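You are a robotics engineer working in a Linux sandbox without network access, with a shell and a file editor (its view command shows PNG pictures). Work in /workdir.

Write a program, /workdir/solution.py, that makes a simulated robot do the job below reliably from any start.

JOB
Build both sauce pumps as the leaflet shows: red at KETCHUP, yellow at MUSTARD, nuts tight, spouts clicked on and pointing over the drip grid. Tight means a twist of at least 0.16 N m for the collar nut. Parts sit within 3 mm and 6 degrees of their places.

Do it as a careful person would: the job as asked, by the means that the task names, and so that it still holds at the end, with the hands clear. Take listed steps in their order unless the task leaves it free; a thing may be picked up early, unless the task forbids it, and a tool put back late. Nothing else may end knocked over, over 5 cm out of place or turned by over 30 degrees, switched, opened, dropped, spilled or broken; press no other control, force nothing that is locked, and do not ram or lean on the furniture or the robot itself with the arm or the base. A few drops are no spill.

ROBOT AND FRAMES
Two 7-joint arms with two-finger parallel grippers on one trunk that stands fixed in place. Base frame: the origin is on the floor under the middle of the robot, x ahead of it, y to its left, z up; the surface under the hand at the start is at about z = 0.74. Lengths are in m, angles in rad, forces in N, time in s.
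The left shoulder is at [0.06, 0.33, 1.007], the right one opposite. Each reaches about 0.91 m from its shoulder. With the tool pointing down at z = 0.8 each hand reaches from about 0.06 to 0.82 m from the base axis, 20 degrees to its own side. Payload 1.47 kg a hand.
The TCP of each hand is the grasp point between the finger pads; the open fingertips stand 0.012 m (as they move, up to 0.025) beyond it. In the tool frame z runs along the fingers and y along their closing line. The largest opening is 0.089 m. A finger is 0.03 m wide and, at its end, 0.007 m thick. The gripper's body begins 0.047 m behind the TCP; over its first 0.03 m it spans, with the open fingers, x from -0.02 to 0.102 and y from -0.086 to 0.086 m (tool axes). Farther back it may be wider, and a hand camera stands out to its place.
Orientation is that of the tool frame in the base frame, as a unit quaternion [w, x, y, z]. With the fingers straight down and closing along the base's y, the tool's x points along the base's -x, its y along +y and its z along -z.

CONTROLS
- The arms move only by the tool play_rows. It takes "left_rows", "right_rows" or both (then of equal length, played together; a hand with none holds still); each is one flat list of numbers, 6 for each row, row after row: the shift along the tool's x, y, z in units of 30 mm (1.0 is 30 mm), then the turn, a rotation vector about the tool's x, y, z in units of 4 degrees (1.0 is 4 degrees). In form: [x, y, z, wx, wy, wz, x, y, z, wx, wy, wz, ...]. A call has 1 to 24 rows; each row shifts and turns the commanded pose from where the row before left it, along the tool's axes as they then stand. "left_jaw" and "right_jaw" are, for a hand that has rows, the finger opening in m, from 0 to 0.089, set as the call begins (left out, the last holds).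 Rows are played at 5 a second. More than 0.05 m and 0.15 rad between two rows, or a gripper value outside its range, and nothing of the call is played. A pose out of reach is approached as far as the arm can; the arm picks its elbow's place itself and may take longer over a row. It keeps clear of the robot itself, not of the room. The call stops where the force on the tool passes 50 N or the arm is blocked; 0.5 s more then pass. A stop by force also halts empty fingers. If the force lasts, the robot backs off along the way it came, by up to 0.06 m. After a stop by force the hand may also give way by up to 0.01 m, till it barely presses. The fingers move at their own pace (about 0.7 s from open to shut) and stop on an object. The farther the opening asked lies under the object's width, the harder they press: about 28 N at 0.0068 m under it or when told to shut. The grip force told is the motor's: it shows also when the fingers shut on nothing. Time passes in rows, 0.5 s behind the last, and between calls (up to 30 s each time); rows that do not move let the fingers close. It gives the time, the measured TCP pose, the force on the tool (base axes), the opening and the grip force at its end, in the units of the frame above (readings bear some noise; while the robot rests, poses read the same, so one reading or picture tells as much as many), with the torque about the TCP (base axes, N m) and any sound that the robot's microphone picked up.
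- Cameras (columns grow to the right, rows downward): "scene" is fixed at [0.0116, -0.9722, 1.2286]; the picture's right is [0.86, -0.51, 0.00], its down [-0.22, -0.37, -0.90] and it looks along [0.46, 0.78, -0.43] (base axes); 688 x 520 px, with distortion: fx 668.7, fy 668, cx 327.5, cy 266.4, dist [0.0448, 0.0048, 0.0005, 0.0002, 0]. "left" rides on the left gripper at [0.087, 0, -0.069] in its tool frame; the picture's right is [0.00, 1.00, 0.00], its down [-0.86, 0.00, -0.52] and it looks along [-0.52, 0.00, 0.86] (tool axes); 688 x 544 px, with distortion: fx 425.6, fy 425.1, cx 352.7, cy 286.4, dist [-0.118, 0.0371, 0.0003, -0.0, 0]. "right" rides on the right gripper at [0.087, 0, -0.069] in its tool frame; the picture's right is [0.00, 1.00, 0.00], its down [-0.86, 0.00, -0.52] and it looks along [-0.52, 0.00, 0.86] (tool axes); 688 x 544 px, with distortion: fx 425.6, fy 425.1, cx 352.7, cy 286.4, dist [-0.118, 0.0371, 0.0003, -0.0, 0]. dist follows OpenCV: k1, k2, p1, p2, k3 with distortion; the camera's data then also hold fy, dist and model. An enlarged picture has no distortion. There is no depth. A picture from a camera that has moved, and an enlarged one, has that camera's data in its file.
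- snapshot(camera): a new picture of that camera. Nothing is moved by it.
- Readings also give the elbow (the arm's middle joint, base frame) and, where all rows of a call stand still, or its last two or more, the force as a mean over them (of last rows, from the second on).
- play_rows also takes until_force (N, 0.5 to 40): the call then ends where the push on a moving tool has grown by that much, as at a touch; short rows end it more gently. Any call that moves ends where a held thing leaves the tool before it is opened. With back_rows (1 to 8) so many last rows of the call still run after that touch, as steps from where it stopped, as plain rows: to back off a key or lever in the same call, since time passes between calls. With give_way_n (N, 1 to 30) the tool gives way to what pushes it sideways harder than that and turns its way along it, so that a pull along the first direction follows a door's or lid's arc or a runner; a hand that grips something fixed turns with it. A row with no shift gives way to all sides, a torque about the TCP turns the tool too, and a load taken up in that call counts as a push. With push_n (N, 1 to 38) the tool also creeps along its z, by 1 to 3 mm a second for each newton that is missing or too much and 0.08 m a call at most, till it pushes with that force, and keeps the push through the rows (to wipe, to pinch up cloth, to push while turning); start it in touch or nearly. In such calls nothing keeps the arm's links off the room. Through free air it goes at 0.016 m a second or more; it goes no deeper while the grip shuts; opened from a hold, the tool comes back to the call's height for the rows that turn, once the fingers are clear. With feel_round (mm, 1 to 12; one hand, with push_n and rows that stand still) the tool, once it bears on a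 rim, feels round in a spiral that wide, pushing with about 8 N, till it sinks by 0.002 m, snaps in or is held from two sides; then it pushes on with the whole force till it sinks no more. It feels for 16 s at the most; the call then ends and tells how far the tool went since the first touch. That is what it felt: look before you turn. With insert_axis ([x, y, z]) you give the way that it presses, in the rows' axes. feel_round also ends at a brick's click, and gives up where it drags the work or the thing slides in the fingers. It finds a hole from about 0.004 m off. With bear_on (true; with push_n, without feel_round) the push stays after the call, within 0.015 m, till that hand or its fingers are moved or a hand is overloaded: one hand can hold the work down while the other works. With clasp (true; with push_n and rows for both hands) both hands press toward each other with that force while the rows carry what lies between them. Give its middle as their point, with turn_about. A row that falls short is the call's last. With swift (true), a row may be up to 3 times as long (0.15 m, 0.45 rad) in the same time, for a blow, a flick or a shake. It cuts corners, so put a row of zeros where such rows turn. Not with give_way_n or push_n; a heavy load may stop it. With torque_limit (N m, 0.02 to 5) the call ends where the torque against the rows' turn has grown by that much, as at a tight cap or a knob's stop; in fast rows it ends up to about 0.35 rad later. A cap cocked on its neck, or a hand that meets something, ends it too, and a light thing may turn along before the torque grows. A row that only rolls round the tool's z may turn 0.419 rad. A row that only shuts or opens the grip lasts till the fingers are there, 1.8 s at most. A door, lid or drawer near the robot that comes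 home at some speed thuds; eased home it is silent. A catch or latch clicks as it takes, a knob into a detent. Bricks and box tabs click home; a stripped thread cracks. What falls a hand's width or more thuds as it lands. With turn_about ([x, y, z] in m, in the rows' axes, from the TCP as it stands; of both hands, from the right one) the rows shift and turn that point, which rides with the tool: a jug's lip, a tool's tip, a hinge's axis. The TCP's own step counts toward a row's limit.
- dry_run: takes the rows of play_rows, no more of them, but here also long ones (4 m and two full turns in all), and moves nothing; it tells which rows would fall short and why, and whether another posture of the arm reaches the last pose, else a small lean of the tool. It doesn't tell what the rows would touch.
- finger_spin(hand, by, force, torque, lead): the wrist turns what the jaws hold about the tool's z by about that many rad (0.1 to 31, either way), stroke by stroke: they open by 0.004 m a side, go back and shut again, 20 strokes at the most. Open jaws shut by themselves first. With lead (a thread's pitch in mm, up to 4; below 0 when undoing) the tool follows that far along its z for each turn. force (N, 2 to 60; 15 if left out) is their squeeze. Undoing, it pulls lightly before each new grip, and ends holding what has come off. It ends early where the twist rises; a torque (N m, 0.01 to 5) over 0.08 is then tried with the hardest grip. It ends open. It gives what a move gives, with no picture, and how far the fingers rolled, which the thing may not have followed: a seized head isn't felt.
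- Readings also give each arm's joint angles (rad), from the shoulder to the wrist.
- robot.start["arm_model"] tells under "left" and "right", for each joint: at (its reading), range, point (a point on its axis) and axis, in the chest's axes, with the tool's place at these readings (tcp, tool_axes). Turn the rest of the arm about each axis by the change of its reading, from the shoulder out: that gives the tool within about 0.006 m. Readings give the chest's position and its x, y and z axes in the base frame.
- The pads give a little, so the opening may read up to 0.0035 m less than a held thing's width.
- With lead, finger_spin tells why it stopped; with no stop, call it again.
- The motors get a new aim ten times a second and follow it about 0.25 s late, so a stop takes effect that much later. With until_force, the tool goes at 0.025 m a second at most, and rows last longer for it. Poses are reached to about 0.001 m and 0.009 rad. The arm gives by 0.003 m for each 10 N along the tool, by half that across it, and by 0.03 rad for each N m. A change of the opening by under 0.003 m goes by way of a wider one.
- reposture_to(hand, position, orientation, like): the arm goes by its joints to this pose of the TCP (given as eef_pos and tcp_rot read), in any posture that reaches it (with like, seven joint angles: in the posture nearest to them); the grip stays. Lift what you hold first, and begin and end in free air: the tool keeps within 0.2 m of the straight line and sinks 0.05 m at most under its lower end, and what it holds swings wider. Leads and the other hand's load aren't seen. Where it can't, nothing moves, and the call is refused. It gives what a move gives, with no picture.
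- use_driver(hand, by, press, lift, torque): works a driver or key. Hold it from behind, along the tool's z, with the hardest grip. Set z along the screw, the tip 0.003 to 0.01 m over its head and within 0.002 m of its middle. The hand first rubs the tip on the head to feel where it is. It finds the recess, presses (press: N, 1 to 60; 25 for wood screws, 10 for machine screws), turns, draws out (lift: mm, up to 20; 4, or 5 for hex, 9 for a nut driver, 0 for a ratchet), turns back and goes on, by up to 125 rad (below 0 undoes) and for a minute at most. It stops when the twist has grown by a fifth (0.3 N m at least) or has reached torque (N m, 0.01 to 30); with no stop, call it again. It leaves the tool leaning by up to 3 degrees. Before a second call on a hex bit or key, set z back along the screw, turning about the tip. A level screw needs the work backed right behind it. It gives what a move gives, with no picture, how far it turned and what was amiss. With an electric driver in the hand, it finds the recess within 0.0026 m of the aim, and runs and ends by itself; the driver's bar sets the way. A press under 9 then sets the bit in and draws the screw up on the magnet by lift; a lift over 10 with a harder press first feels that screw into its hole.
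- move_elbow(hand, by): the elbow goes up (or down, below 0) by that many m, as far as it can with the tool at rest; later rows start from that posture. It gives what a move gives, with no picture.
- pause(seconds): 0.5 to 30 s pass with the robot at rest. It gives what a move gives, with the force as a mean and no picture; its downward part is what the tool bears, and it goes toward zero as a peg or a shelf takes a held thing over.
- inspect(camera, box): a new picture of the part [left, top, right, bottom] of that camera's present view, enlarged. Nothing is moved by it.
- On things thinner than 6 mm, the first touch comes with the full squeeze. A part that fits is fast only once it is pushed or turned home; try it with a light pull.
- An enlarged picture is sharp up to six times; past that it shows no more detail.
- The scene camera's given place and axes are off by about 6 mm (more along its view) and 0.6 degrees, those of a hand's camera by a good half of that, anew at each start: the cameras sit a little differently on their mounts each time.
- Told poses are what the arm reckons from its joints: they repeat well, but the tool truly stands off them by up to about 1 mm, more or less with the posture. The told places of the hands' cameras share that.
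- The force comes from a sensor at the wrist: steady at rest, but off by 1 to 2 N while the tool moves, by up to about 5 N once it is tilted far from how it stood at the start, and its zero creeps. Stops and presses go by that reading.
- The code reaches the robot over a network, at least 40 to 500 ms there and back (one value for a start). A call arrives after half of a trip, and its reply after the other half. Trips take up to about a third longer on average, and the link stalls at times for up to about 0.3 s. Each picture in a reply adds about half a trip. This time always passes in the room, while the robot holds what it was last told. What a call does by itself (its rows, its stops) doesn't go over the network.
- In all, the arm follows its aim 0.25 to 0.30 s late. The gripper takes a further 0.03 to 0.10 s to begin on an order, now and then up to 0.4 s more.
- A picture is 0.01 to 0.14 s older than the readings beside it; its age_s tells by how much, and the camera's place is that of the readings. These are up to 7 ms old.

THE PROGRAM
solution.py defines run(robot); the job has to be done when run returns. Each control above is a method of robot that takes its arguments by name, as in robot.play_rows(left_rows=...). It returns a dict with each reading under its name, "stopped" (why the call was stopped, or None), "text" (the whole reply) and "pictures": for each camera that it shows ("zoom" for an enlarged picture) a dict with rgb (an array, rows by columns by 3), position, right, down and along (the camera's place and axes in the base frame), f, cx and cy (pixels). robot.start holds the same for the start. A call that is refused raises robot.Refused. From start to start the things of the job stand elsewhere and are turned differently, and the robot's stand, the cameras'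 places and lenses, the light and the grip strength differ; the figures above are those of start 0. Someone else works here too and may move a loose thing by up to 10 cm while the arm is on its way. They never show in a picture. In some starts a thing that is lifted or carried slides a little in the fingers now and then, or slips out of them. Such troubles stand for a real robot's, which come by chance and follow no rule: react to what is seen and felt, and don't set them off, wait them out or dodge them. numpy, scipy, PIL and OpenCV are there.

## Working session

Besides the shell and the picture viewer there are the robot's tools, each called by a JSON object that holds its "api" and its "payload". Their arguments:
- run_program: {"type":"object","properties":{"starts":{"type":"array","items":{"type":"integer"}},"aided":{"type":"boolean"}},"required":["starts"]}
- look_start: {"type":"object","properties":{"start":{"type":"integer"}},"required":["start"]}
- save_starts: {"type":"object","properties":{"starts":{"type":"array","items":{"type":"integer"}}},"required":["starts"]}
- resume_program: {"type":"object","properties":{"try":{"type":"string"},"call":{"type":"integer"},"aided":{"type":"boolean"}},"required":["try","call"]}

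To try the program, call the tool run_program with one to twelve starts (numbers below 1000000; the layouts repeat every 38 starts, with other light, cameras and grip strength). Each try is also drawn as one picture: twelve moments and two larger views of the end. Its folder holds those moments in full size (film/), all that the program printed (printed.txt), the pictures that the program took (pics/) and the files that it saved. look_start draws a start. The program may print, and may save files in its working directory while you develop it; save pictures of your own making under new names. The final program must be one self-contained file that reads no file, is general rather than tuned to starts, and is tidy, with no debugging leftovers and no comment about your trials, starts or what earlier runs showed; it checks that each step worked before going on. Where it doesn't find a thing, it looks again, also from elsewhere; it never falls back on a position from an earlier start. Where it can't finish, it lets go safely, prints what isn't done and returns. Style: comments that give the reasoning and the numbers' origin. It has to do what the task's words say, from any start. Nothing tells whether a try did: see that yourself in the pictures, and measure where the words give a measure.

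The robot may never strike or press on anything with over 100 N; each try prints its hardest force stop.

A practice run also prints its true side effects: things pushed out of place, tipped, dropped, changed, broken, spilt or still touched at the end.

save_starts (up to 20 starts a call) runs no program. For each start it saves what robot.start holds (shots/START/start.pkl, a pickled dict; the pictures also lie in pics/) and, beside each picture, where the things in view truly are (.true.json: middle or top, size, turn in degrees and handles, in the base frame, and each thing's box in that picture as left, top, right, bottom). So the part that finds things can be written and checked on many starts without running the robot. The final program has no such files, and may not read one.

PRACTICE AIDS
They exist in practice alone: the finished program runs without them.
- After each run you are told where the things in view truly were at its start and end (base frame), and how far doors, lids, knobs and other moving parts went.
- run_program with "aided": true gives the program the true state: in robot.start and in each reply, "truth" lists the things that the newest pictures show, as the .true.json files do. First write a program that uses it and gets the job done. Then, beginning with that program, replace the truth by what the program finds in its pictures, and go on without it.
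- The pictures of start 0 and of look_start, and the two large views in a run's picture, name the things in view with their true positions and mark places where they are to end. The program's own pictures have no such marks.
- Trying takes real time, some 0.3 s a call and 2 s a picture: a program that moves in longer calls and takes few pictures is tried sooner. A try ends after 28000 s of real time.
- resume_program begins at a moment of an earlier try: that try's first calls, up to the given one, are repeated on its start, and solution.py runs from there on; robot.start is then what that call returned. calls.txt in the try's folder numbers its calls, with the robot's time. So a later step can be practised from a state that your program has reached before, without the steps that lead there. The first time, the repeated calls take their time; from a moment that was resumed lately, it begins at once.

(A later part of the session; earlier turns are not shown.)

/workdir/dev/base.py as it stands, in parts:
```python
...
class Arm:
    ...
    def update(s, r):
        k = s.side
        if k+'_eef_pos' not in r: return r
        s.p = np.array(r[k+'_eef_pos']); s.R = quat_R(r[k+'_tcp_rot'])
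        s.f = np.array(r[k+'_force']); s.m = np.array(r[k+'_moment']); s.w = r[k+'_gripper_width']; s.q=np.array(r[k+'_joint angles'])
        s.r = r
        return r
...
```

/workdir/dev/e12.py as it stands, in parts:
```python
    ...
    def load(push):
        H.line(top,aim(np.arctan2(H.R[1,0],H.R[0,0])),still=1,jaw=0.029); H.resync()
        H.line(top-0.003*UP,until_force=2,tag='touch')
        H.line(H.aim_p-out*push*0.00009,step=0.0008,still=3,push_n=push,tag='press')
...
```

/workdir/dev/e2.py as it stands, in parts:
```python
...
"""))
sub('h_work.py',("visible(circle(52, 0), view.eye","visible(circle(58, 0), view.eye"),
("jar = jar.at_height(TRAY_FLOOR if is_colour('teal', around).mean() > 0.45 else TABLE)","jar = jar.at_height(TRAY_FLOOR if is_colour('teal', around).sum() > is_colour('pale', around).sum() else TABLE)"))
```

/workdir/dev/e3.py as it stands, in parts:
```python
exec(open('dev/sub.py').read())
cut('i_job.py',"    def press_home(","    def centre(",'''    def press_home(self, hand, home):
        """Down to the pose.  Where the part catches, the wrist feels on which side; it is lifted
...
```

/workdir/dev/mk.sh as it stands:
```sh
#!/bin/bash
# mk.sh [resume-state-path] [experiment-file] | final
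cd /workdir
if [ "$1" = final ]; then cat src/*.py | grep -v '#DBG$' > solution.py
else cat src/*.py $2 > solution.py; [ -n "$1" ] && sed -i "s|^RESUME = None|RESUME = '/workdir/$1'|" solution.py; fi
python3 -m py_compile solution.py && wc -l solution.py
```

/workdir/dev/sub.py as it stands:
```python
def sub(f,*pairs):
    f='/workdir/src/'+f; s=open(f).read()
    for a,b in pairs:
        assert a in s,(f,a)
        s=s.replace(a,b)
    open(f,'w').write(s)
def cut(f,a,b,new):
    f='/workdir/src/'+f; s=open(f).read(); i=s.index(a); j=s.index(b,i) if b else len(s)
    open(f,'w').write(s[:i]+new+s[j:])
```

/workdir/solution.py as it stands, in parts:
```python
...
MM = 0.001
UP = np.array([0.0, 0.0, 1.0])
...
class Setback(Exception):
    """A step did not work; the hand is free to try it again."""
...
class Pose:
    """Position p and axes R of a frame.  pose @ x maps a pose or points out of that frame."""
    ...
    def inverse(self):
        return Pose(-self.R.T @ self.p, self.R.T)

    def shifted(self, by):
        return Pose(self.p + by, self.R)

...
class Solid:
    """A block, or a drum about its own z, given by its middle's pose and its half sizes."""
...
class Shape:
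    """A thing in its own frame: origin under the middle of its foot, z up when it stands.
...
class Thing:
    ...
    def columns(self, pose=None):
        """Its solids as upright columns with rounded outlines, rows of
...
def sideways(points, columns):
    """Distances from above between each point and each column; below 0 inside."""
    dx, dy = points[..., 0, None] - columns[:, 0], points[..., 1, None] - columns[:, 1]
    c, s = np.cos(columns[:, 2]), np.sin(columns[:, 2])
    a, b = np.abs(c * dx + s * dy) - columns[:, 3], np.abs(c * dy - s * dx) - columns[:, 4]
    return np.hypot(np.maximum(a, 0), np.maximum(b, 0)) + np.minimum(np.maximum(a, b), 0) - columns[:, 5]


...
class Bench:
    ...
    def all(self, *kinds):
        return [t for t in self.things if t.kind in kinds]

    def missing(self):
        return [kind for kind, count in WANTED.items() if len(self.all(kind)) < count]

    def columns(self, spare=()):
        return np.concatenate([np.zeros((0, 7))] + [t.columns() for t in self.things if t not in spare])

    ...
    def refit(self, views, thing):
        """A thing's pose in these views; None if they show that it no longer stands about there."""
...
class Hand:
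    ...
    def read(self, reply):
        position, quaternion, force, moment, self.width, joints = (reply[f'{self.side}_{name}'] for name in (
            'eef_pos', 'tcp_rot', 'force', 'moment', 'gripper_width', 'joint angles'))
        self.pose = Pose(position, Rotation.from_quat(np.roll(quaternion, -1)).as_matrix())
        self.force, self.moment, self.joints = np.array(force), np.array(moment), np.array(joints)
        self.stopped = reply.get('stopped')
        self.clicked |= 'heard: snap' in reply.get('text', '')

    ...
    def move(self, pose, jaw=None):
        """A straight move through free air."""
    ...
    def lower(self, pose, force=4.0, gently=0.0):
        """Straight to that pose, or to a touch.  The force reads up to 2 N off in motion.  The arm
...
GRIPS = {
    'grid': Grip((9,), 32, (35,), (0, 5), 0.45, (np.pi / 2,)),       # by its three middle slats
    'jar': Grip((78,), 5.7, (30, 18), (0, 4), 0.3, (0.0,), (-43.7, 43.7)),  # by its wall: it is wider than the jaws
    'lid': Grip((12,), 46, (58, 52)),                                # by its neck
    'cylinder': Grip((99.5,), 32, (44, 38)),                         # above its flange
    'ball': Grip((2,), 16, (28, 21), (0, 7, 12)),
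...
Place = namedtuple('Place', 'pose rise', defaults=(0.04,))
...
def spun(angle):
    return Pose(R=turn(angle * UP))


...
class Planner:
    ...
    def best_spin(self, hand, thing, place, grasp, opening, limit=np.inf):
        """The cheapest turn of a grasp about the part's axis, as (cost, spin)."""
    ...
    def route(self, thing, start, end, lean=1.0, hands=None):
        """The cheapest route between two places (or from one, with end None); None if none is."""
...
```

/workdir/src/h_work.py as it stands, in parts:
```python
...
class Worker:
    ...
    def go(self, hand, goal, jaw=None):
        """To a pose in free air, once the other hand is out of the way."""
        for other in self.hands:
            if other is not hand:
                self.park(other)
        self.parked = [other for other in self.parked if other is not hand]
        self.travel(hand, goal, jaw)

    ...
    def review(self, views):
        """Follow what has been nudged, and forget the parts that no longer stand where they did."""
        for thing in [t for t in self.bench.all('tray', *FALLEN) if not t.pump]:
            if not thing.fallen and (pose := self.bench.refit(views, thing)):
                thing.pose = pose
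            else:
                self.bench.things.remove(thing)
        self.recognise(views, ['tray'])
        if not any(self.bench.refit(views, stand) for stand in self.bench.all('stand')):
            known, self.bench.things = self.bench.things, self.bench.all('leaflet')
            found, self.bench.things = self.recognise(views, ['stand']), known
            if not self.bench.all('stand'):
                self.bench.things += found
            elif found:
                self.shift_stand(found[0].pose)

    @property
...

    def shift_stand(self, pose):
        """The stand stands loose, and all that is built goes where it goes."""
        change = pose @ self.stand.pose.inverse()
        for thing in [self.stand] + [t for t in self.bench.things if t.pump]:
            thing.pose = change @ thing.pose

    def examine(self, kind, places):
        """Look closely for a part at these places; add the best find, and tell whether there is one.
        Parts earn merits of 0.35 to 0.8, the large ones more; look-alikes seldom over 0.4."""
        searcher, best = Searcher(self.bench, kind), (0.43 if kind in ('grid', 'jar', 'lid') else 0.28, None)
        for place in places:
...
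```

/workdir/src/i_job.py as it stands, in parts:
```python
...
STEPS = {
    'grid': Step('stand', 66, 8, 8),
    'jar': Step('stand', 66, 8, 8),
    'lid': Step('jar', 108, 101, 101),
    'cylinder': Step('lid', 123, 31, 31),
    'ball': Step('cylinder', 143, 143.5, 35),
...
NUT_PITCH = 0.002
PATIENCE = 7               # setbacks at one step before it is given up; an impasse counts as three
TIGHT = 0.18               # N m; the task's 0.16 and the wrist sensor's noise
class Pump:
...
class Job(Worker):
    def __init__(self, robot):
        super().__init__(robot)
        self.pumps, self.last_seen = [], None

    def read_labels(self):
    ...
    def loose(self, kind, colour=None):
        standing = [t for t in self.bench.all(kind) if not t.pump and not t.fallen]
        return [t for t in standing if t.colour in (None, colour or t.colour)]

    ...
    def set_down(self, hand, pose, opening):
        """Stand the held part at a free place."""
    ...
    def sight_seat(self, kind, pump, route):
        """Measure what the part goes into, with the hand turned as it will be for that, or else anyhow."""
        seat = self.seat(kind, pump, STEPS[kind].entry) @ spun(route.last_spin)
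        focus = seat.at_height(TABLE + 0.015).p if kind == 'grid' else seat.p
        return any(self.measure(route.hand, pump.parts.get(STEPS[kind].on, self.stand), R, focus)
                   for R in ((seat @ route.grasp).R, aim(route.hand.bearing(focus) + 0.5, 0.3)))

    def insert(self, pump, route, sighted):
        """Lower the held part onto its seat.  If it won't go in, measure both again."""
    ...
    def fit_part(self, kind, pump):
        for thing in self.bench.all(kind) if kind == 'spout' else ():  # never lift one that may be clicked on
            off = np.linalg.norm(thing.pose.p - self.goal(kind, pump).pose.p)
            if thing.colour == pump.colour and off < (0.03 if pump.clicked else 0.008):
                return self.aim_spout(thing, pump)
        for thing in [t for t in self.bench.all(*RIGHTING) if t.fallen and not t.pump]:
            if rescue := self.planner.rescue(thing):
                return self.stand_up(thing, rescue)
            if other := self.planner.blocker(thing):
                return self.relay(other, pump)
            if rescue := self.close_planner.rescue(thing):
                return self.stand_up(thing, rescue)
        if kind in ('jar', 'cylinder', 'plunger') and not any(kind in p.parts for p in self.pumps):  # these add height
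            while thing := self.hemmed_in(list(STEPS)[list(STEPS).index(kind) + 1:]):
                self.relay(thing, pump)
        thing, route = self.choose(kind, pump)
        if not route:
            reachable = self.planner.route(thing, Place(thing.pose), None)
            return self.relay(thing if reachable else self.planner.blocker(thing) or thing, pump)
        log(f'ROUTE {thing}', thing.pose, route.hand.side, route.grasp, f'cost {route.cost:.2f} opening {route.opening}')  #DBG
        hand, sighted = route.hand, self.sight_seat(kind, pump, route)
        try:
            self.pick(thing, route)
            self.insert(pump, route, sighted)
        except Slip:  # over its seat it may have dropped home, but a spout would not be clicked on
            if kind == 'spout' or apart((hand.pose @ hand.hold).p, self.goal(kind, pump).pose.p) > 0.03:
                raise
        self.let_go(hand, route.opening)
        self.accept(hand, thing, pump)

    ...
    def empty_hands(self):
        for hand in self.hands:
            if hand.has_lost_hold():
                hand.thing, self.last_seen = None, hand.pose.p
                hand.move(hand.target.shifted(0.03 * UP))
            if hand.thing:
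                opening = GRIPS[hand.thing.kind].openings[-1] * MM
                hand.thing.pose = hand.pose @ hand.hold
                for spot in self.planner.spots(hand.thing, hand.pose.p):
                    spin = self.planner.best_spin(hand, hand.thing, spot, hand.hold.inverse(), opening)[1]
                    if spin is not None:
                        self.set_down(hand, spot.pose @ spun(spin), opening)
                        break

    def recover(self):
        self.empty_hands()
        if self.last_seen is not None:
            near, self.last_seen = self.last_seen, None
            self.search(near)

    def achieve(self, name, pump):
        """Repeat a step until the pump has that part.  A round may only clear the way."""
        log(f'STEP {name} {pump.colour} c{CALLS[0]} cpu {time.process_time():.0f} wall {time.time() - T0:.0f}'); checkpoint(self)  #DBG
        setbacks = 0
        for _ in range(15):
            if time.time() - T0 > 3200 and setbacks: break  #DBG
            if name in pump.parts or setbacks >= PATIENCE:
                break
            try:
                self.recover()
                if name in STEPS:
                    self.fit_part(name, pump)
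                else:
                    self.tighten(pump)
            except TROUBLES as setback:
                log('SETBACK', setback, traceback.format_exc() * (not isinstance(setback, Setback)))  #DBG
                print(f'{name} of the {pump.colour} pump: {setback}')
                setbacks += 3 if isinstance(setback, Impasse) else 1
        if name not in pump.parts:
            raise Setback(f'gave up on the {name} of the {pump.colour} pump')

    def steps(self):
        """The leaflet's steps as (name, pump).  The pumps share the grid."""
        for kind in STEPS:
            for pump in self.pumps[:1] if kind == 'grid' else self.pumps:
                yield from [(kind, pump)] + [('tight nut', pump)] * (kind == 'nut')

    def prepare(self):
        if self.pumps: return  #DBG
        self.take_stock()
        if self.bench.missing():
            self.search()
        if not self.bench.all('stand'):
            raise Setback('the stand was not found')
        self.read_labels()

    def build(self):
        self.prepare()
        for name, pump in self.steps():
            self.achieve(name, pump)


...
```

```bash
cd /workdir && cat > /tmp/e.py <<'EOF'
exec(open('dev/sub.py').read())
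sub('h_work.py',
("""                self.shift_stand(found[0].pose)
""","""                self.shift_stand(found[0].pose, views)
"""),
('''    def shift_stand(self, pose):
        """The stand stands loose, and all that is built goes where it goes."""
''','''    def shift_stand(self, pose, views):
        """The stand stands loose, and all that is built goes where it goes.  But a grid or
        jar may have been set on the table, where the stand was before."""
'''),
("""            thing.pose = change @ thing.pose
""","""            thing.pose = change @ thing.pose
        for thing in self.bench.all('grid', 'jar'):
            if thing.pump and 'lid' not in thing.pump.parts and not self.bench.refit(views, thing):
                self.bench.things.remove(thing)
                del thing.pump.parts[thing.kind]
"""))
sub('i_job.py',
("""        hand, sighted = route.hand, self.sight_seat(kind, pump, route)
""","""        hand, sighted = route.hand, self.sight_seat(kind, pump, route)
        if not sighted and self.doubted != (kind, pump):  # look for it while the hands are still empty
            self.doubted, self.last_seen = (kind, pump), self.stand.pose.p
            raise Setback(f'the {STEPS[kind].on} is not where it was seen')
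"""),
("""        self.pumps, self.last_seen = [], None
""","""        self.pumps = []
        self.last_seen = None  # where something has gone missing
        self.doubted = None    # the last step whose seat was searched for
"""),
("""                opening = GRIPS[hand.thing.kind].openings[-1] * MM
                hand.thing.pose = hand.pose @ hand.hold
                for spot in self.planner.spots(hand.thing, hand.pose.p):
                    spin = self.planner.best_spin(hand, hand.thing, spot, hand.hold.inverse(), opening)[1]
                    if spin is not None:
                        self.set_down(hand, spot.pose @ spun(spin), opening)
                        break
""",'''                self.put_aside(hand)

    def put_aside(self, hand):
        """Set the held part down near where it came from.  The stand may have been moved by 0.1 m,
        so rather keep that far from it, and feel the way down from over its height."""
        thing, stand = hand.thing, self.stand.columns()
        opening = GRIPS[thing.kind].openings[-1] * MM
        spots = list(self.planner.spots(thing, thing.pose.p))
        for spot in sorted(spots, key=lambda s: sideways(s.pose @ thing.shape.cloud, stand).min() < 0.1):
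            spin = self.planner.best_spin(hand, thing, Place(spot.pose, 0.08), hand.hold.inverse(), opening)[1]
            if spin is not None:
                tool = spot.pose @ spun(spin) @ hand.hold.inverse()
                self.go(hand, tool.shifted(0.08 * UP))
                if not hand.lower(tool.shifted(0.006 * UP), 6.0):
                    return self.set_down(hand, spot.pose @ spun(spin), opening)
                hand.move(tool.shifted(0.08 * UP))
'''),
("""                self.recover()
                if name in STEPS:
""","""                self.recover()
                if self.next_step() != (name, pump):  # the search has shown an earlier step to be undone
                    return
                if name in STEPS:
"""),
("""    def prepare(self):
""","""    def next_step(self):
        return next(((name, pump) for name, pump in self.steps() if name not in pump.parts), None)

    def prepare(self):
"""),
("""        for name, pump in self.steps():
            self.achieve(name, pump)
""","""        while step := self.next_step():
            self.achieve(*step)
"""),
("PATIENCE = 7 ","PATIENCE = 9 "),
("for _ in range(15):","for _ in range(18):"))
EOF
python3 /tmp/e.py && dev/mk.sh final && grep -n "shift_stand" solution.py && cat > /tmp/t.py <<'EOF'
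import sys,pickle,glob,time
sys.path.insert(0,'/workdir')
from solution import *
d='/workdir/runs/044_start138'
class R:
    start=pickle.load(open(d+'/start.pkl','rb'))
    class Refused(Exception): pass
for kind,idx in (('grid',0),('jar',1),('spring',9)):
    S=pickle.load(open(sorted(glob.glob(d+'/state*.pkl'),key=lambda f:int(f.split('state')[-1][:-4]))[idx],'rb'))
    job=Job(R); job.pumps=[Pump(c,x) for c,x,_ in S['pumps']]
    for e in S['things']:
        t=Thing(e['kind'],Pose(e['p'],e['R']),e['colour'],e['solids'] and Shape([Solid(Pose(p,Rr),h,r) for p,Rr,h,r in e['solids']],[])); job.bench.things.append(t)
        for p,(_,_,names) in zip(job.pumps,S['pumps']):
            if e['pump']==p.colour: t.pump=p; p.parts.update({n:t for n in names if n.split()[-1]==t.kind})
    print(job.next_step()[0], job.next_step()==(job.next_step()[0],job.next_step()[1]))
    thing=job.loose(kind)[0]; route=job.planner.route(thing,Place(thing.pose),None); h=route.hand
    h.thing,h.hold,h.held_width=thing,route.grasp.inverse(),h.width; job.bench.things.remove(thing)
    hits=[True,False]
    job.go=lambda hand,p,jaw=None: print(' go',p.p.round(3)); h.lower=lambda p,f: hits.pop(0); h.move=lambda p: print(' up')
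    job.set_down=lambda hand,p,o: print(' down',kind,p.p.round(3),'from',thing.pose.p.round(3),'stand',job.stand.pose.p.round(3))
    t0=time.time(); job.empty_hands(); print(' s',round(time.time()-t0,1))
    if kind=='jar':
        job.bench.refit=lambda v,t: None
        job.shift_stand(job.stand.pose.shifted([0.05,0,0]),[]); print(job.next_step()[0], job.bench.missing())
EOF
timeout 60 python3 /tmp/t.py; awk 'length>120' solution.py | wc -l
```

```text
2443 solution.py
1766:                self.shift_stand(found[0].pose, views)
1772:    def shift_stand(self, pose, views):
grid True
 go [ 0.41  -0.41   0.858]
 up
 go [ 0.41  -0.36   0.858]
 down grid [ 0.41  -0.36   0.744] from [ 0.399 -0.385  0.744] stand [ 0.582 -0.062  0.74 ]
 s 0.2
jar True
 go [ 0.629 -0.492  0.927]
 up
 go [ 0.738 -0.341  0.923]
 down jar [ 0.78 -0.33  0.74] from [ 0.626 -0.445  0.744] stand [ 0.582 -0.062  0.74 ]
 s 0.1
grid ['grid', 'jar']
spring True
 go [ 0.41  -0.28   0.884]
 up
 go [ 0.49  -0.28   0.884]
 down spring [ 0.49  -0.28   0.744] from [ 0.447 -0.233  0.74 ] stand [ 0.582 -0.062  0.74 ]
 s 0.1
0
```

```bash
cd /workdir && python3 - <<'EOF'
exec(open('dev/sub.py').read())
sub('i_job.py',("tool.shifted(0.006 * UP), 6.0)","tool.shifted(0.02 * UP), 6.0)"))
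from PIL import Image, ImageDraw
M=Image.new('RGB',(4*420,2*332))
for i,n in enumerate((133,213,228,400,406,411,490,495)):
    im=Image.open(f'/workdir/runs/045_start170/pics/{n}_zoom.png').convert('RGB').resize((420,332))
    ImageDraw.Draw(im).text((4,4),str(n),fill='red'); M.paste(im,((i%4)*420,(i//4)*332))
M.save('/workdir/v/g170.png')
EOF
dev/mk.sh final; cat runs/045_start170/pics/495_zoom.json
```

```text
2443 solution.py
{"position": [0.5804, -0.4458, 0.8992], "right": [0.0323, -0.9995, 0.0027], "down": [-0.8562, -0.0263, 0.516], "along": [-0.5156, -0.0189, -0.8566], "f": 522.8, "cx": 342.8, "cy": 282.3, "age_s": 0.037}
```

View /workdir/v/g170.png

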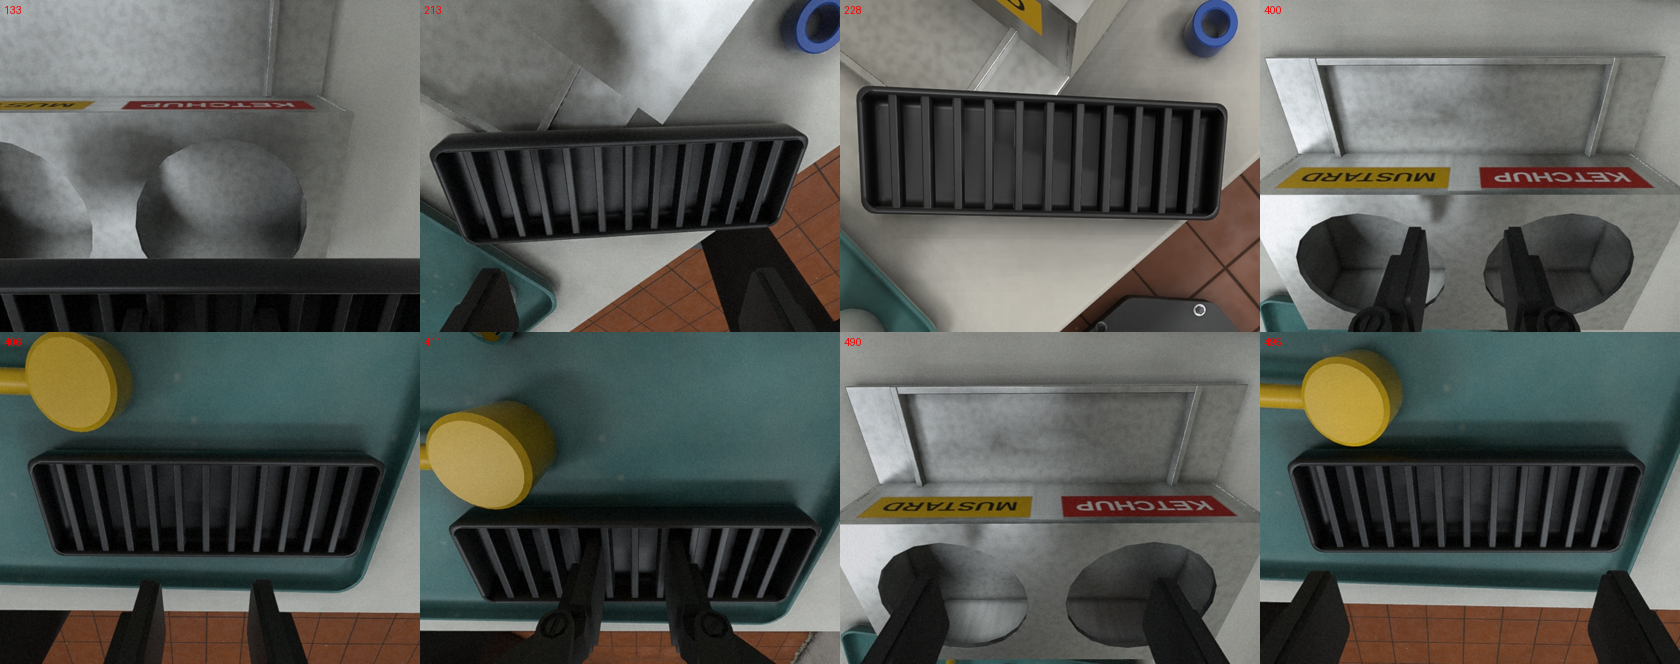

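```bash
cd /workdir && python3 -c "import solution" && grep -c "DBG\|pickle" solution.py; cp -r src src_bak_1455; cp solution.py dev/final_1455.py
```

```text
0
```

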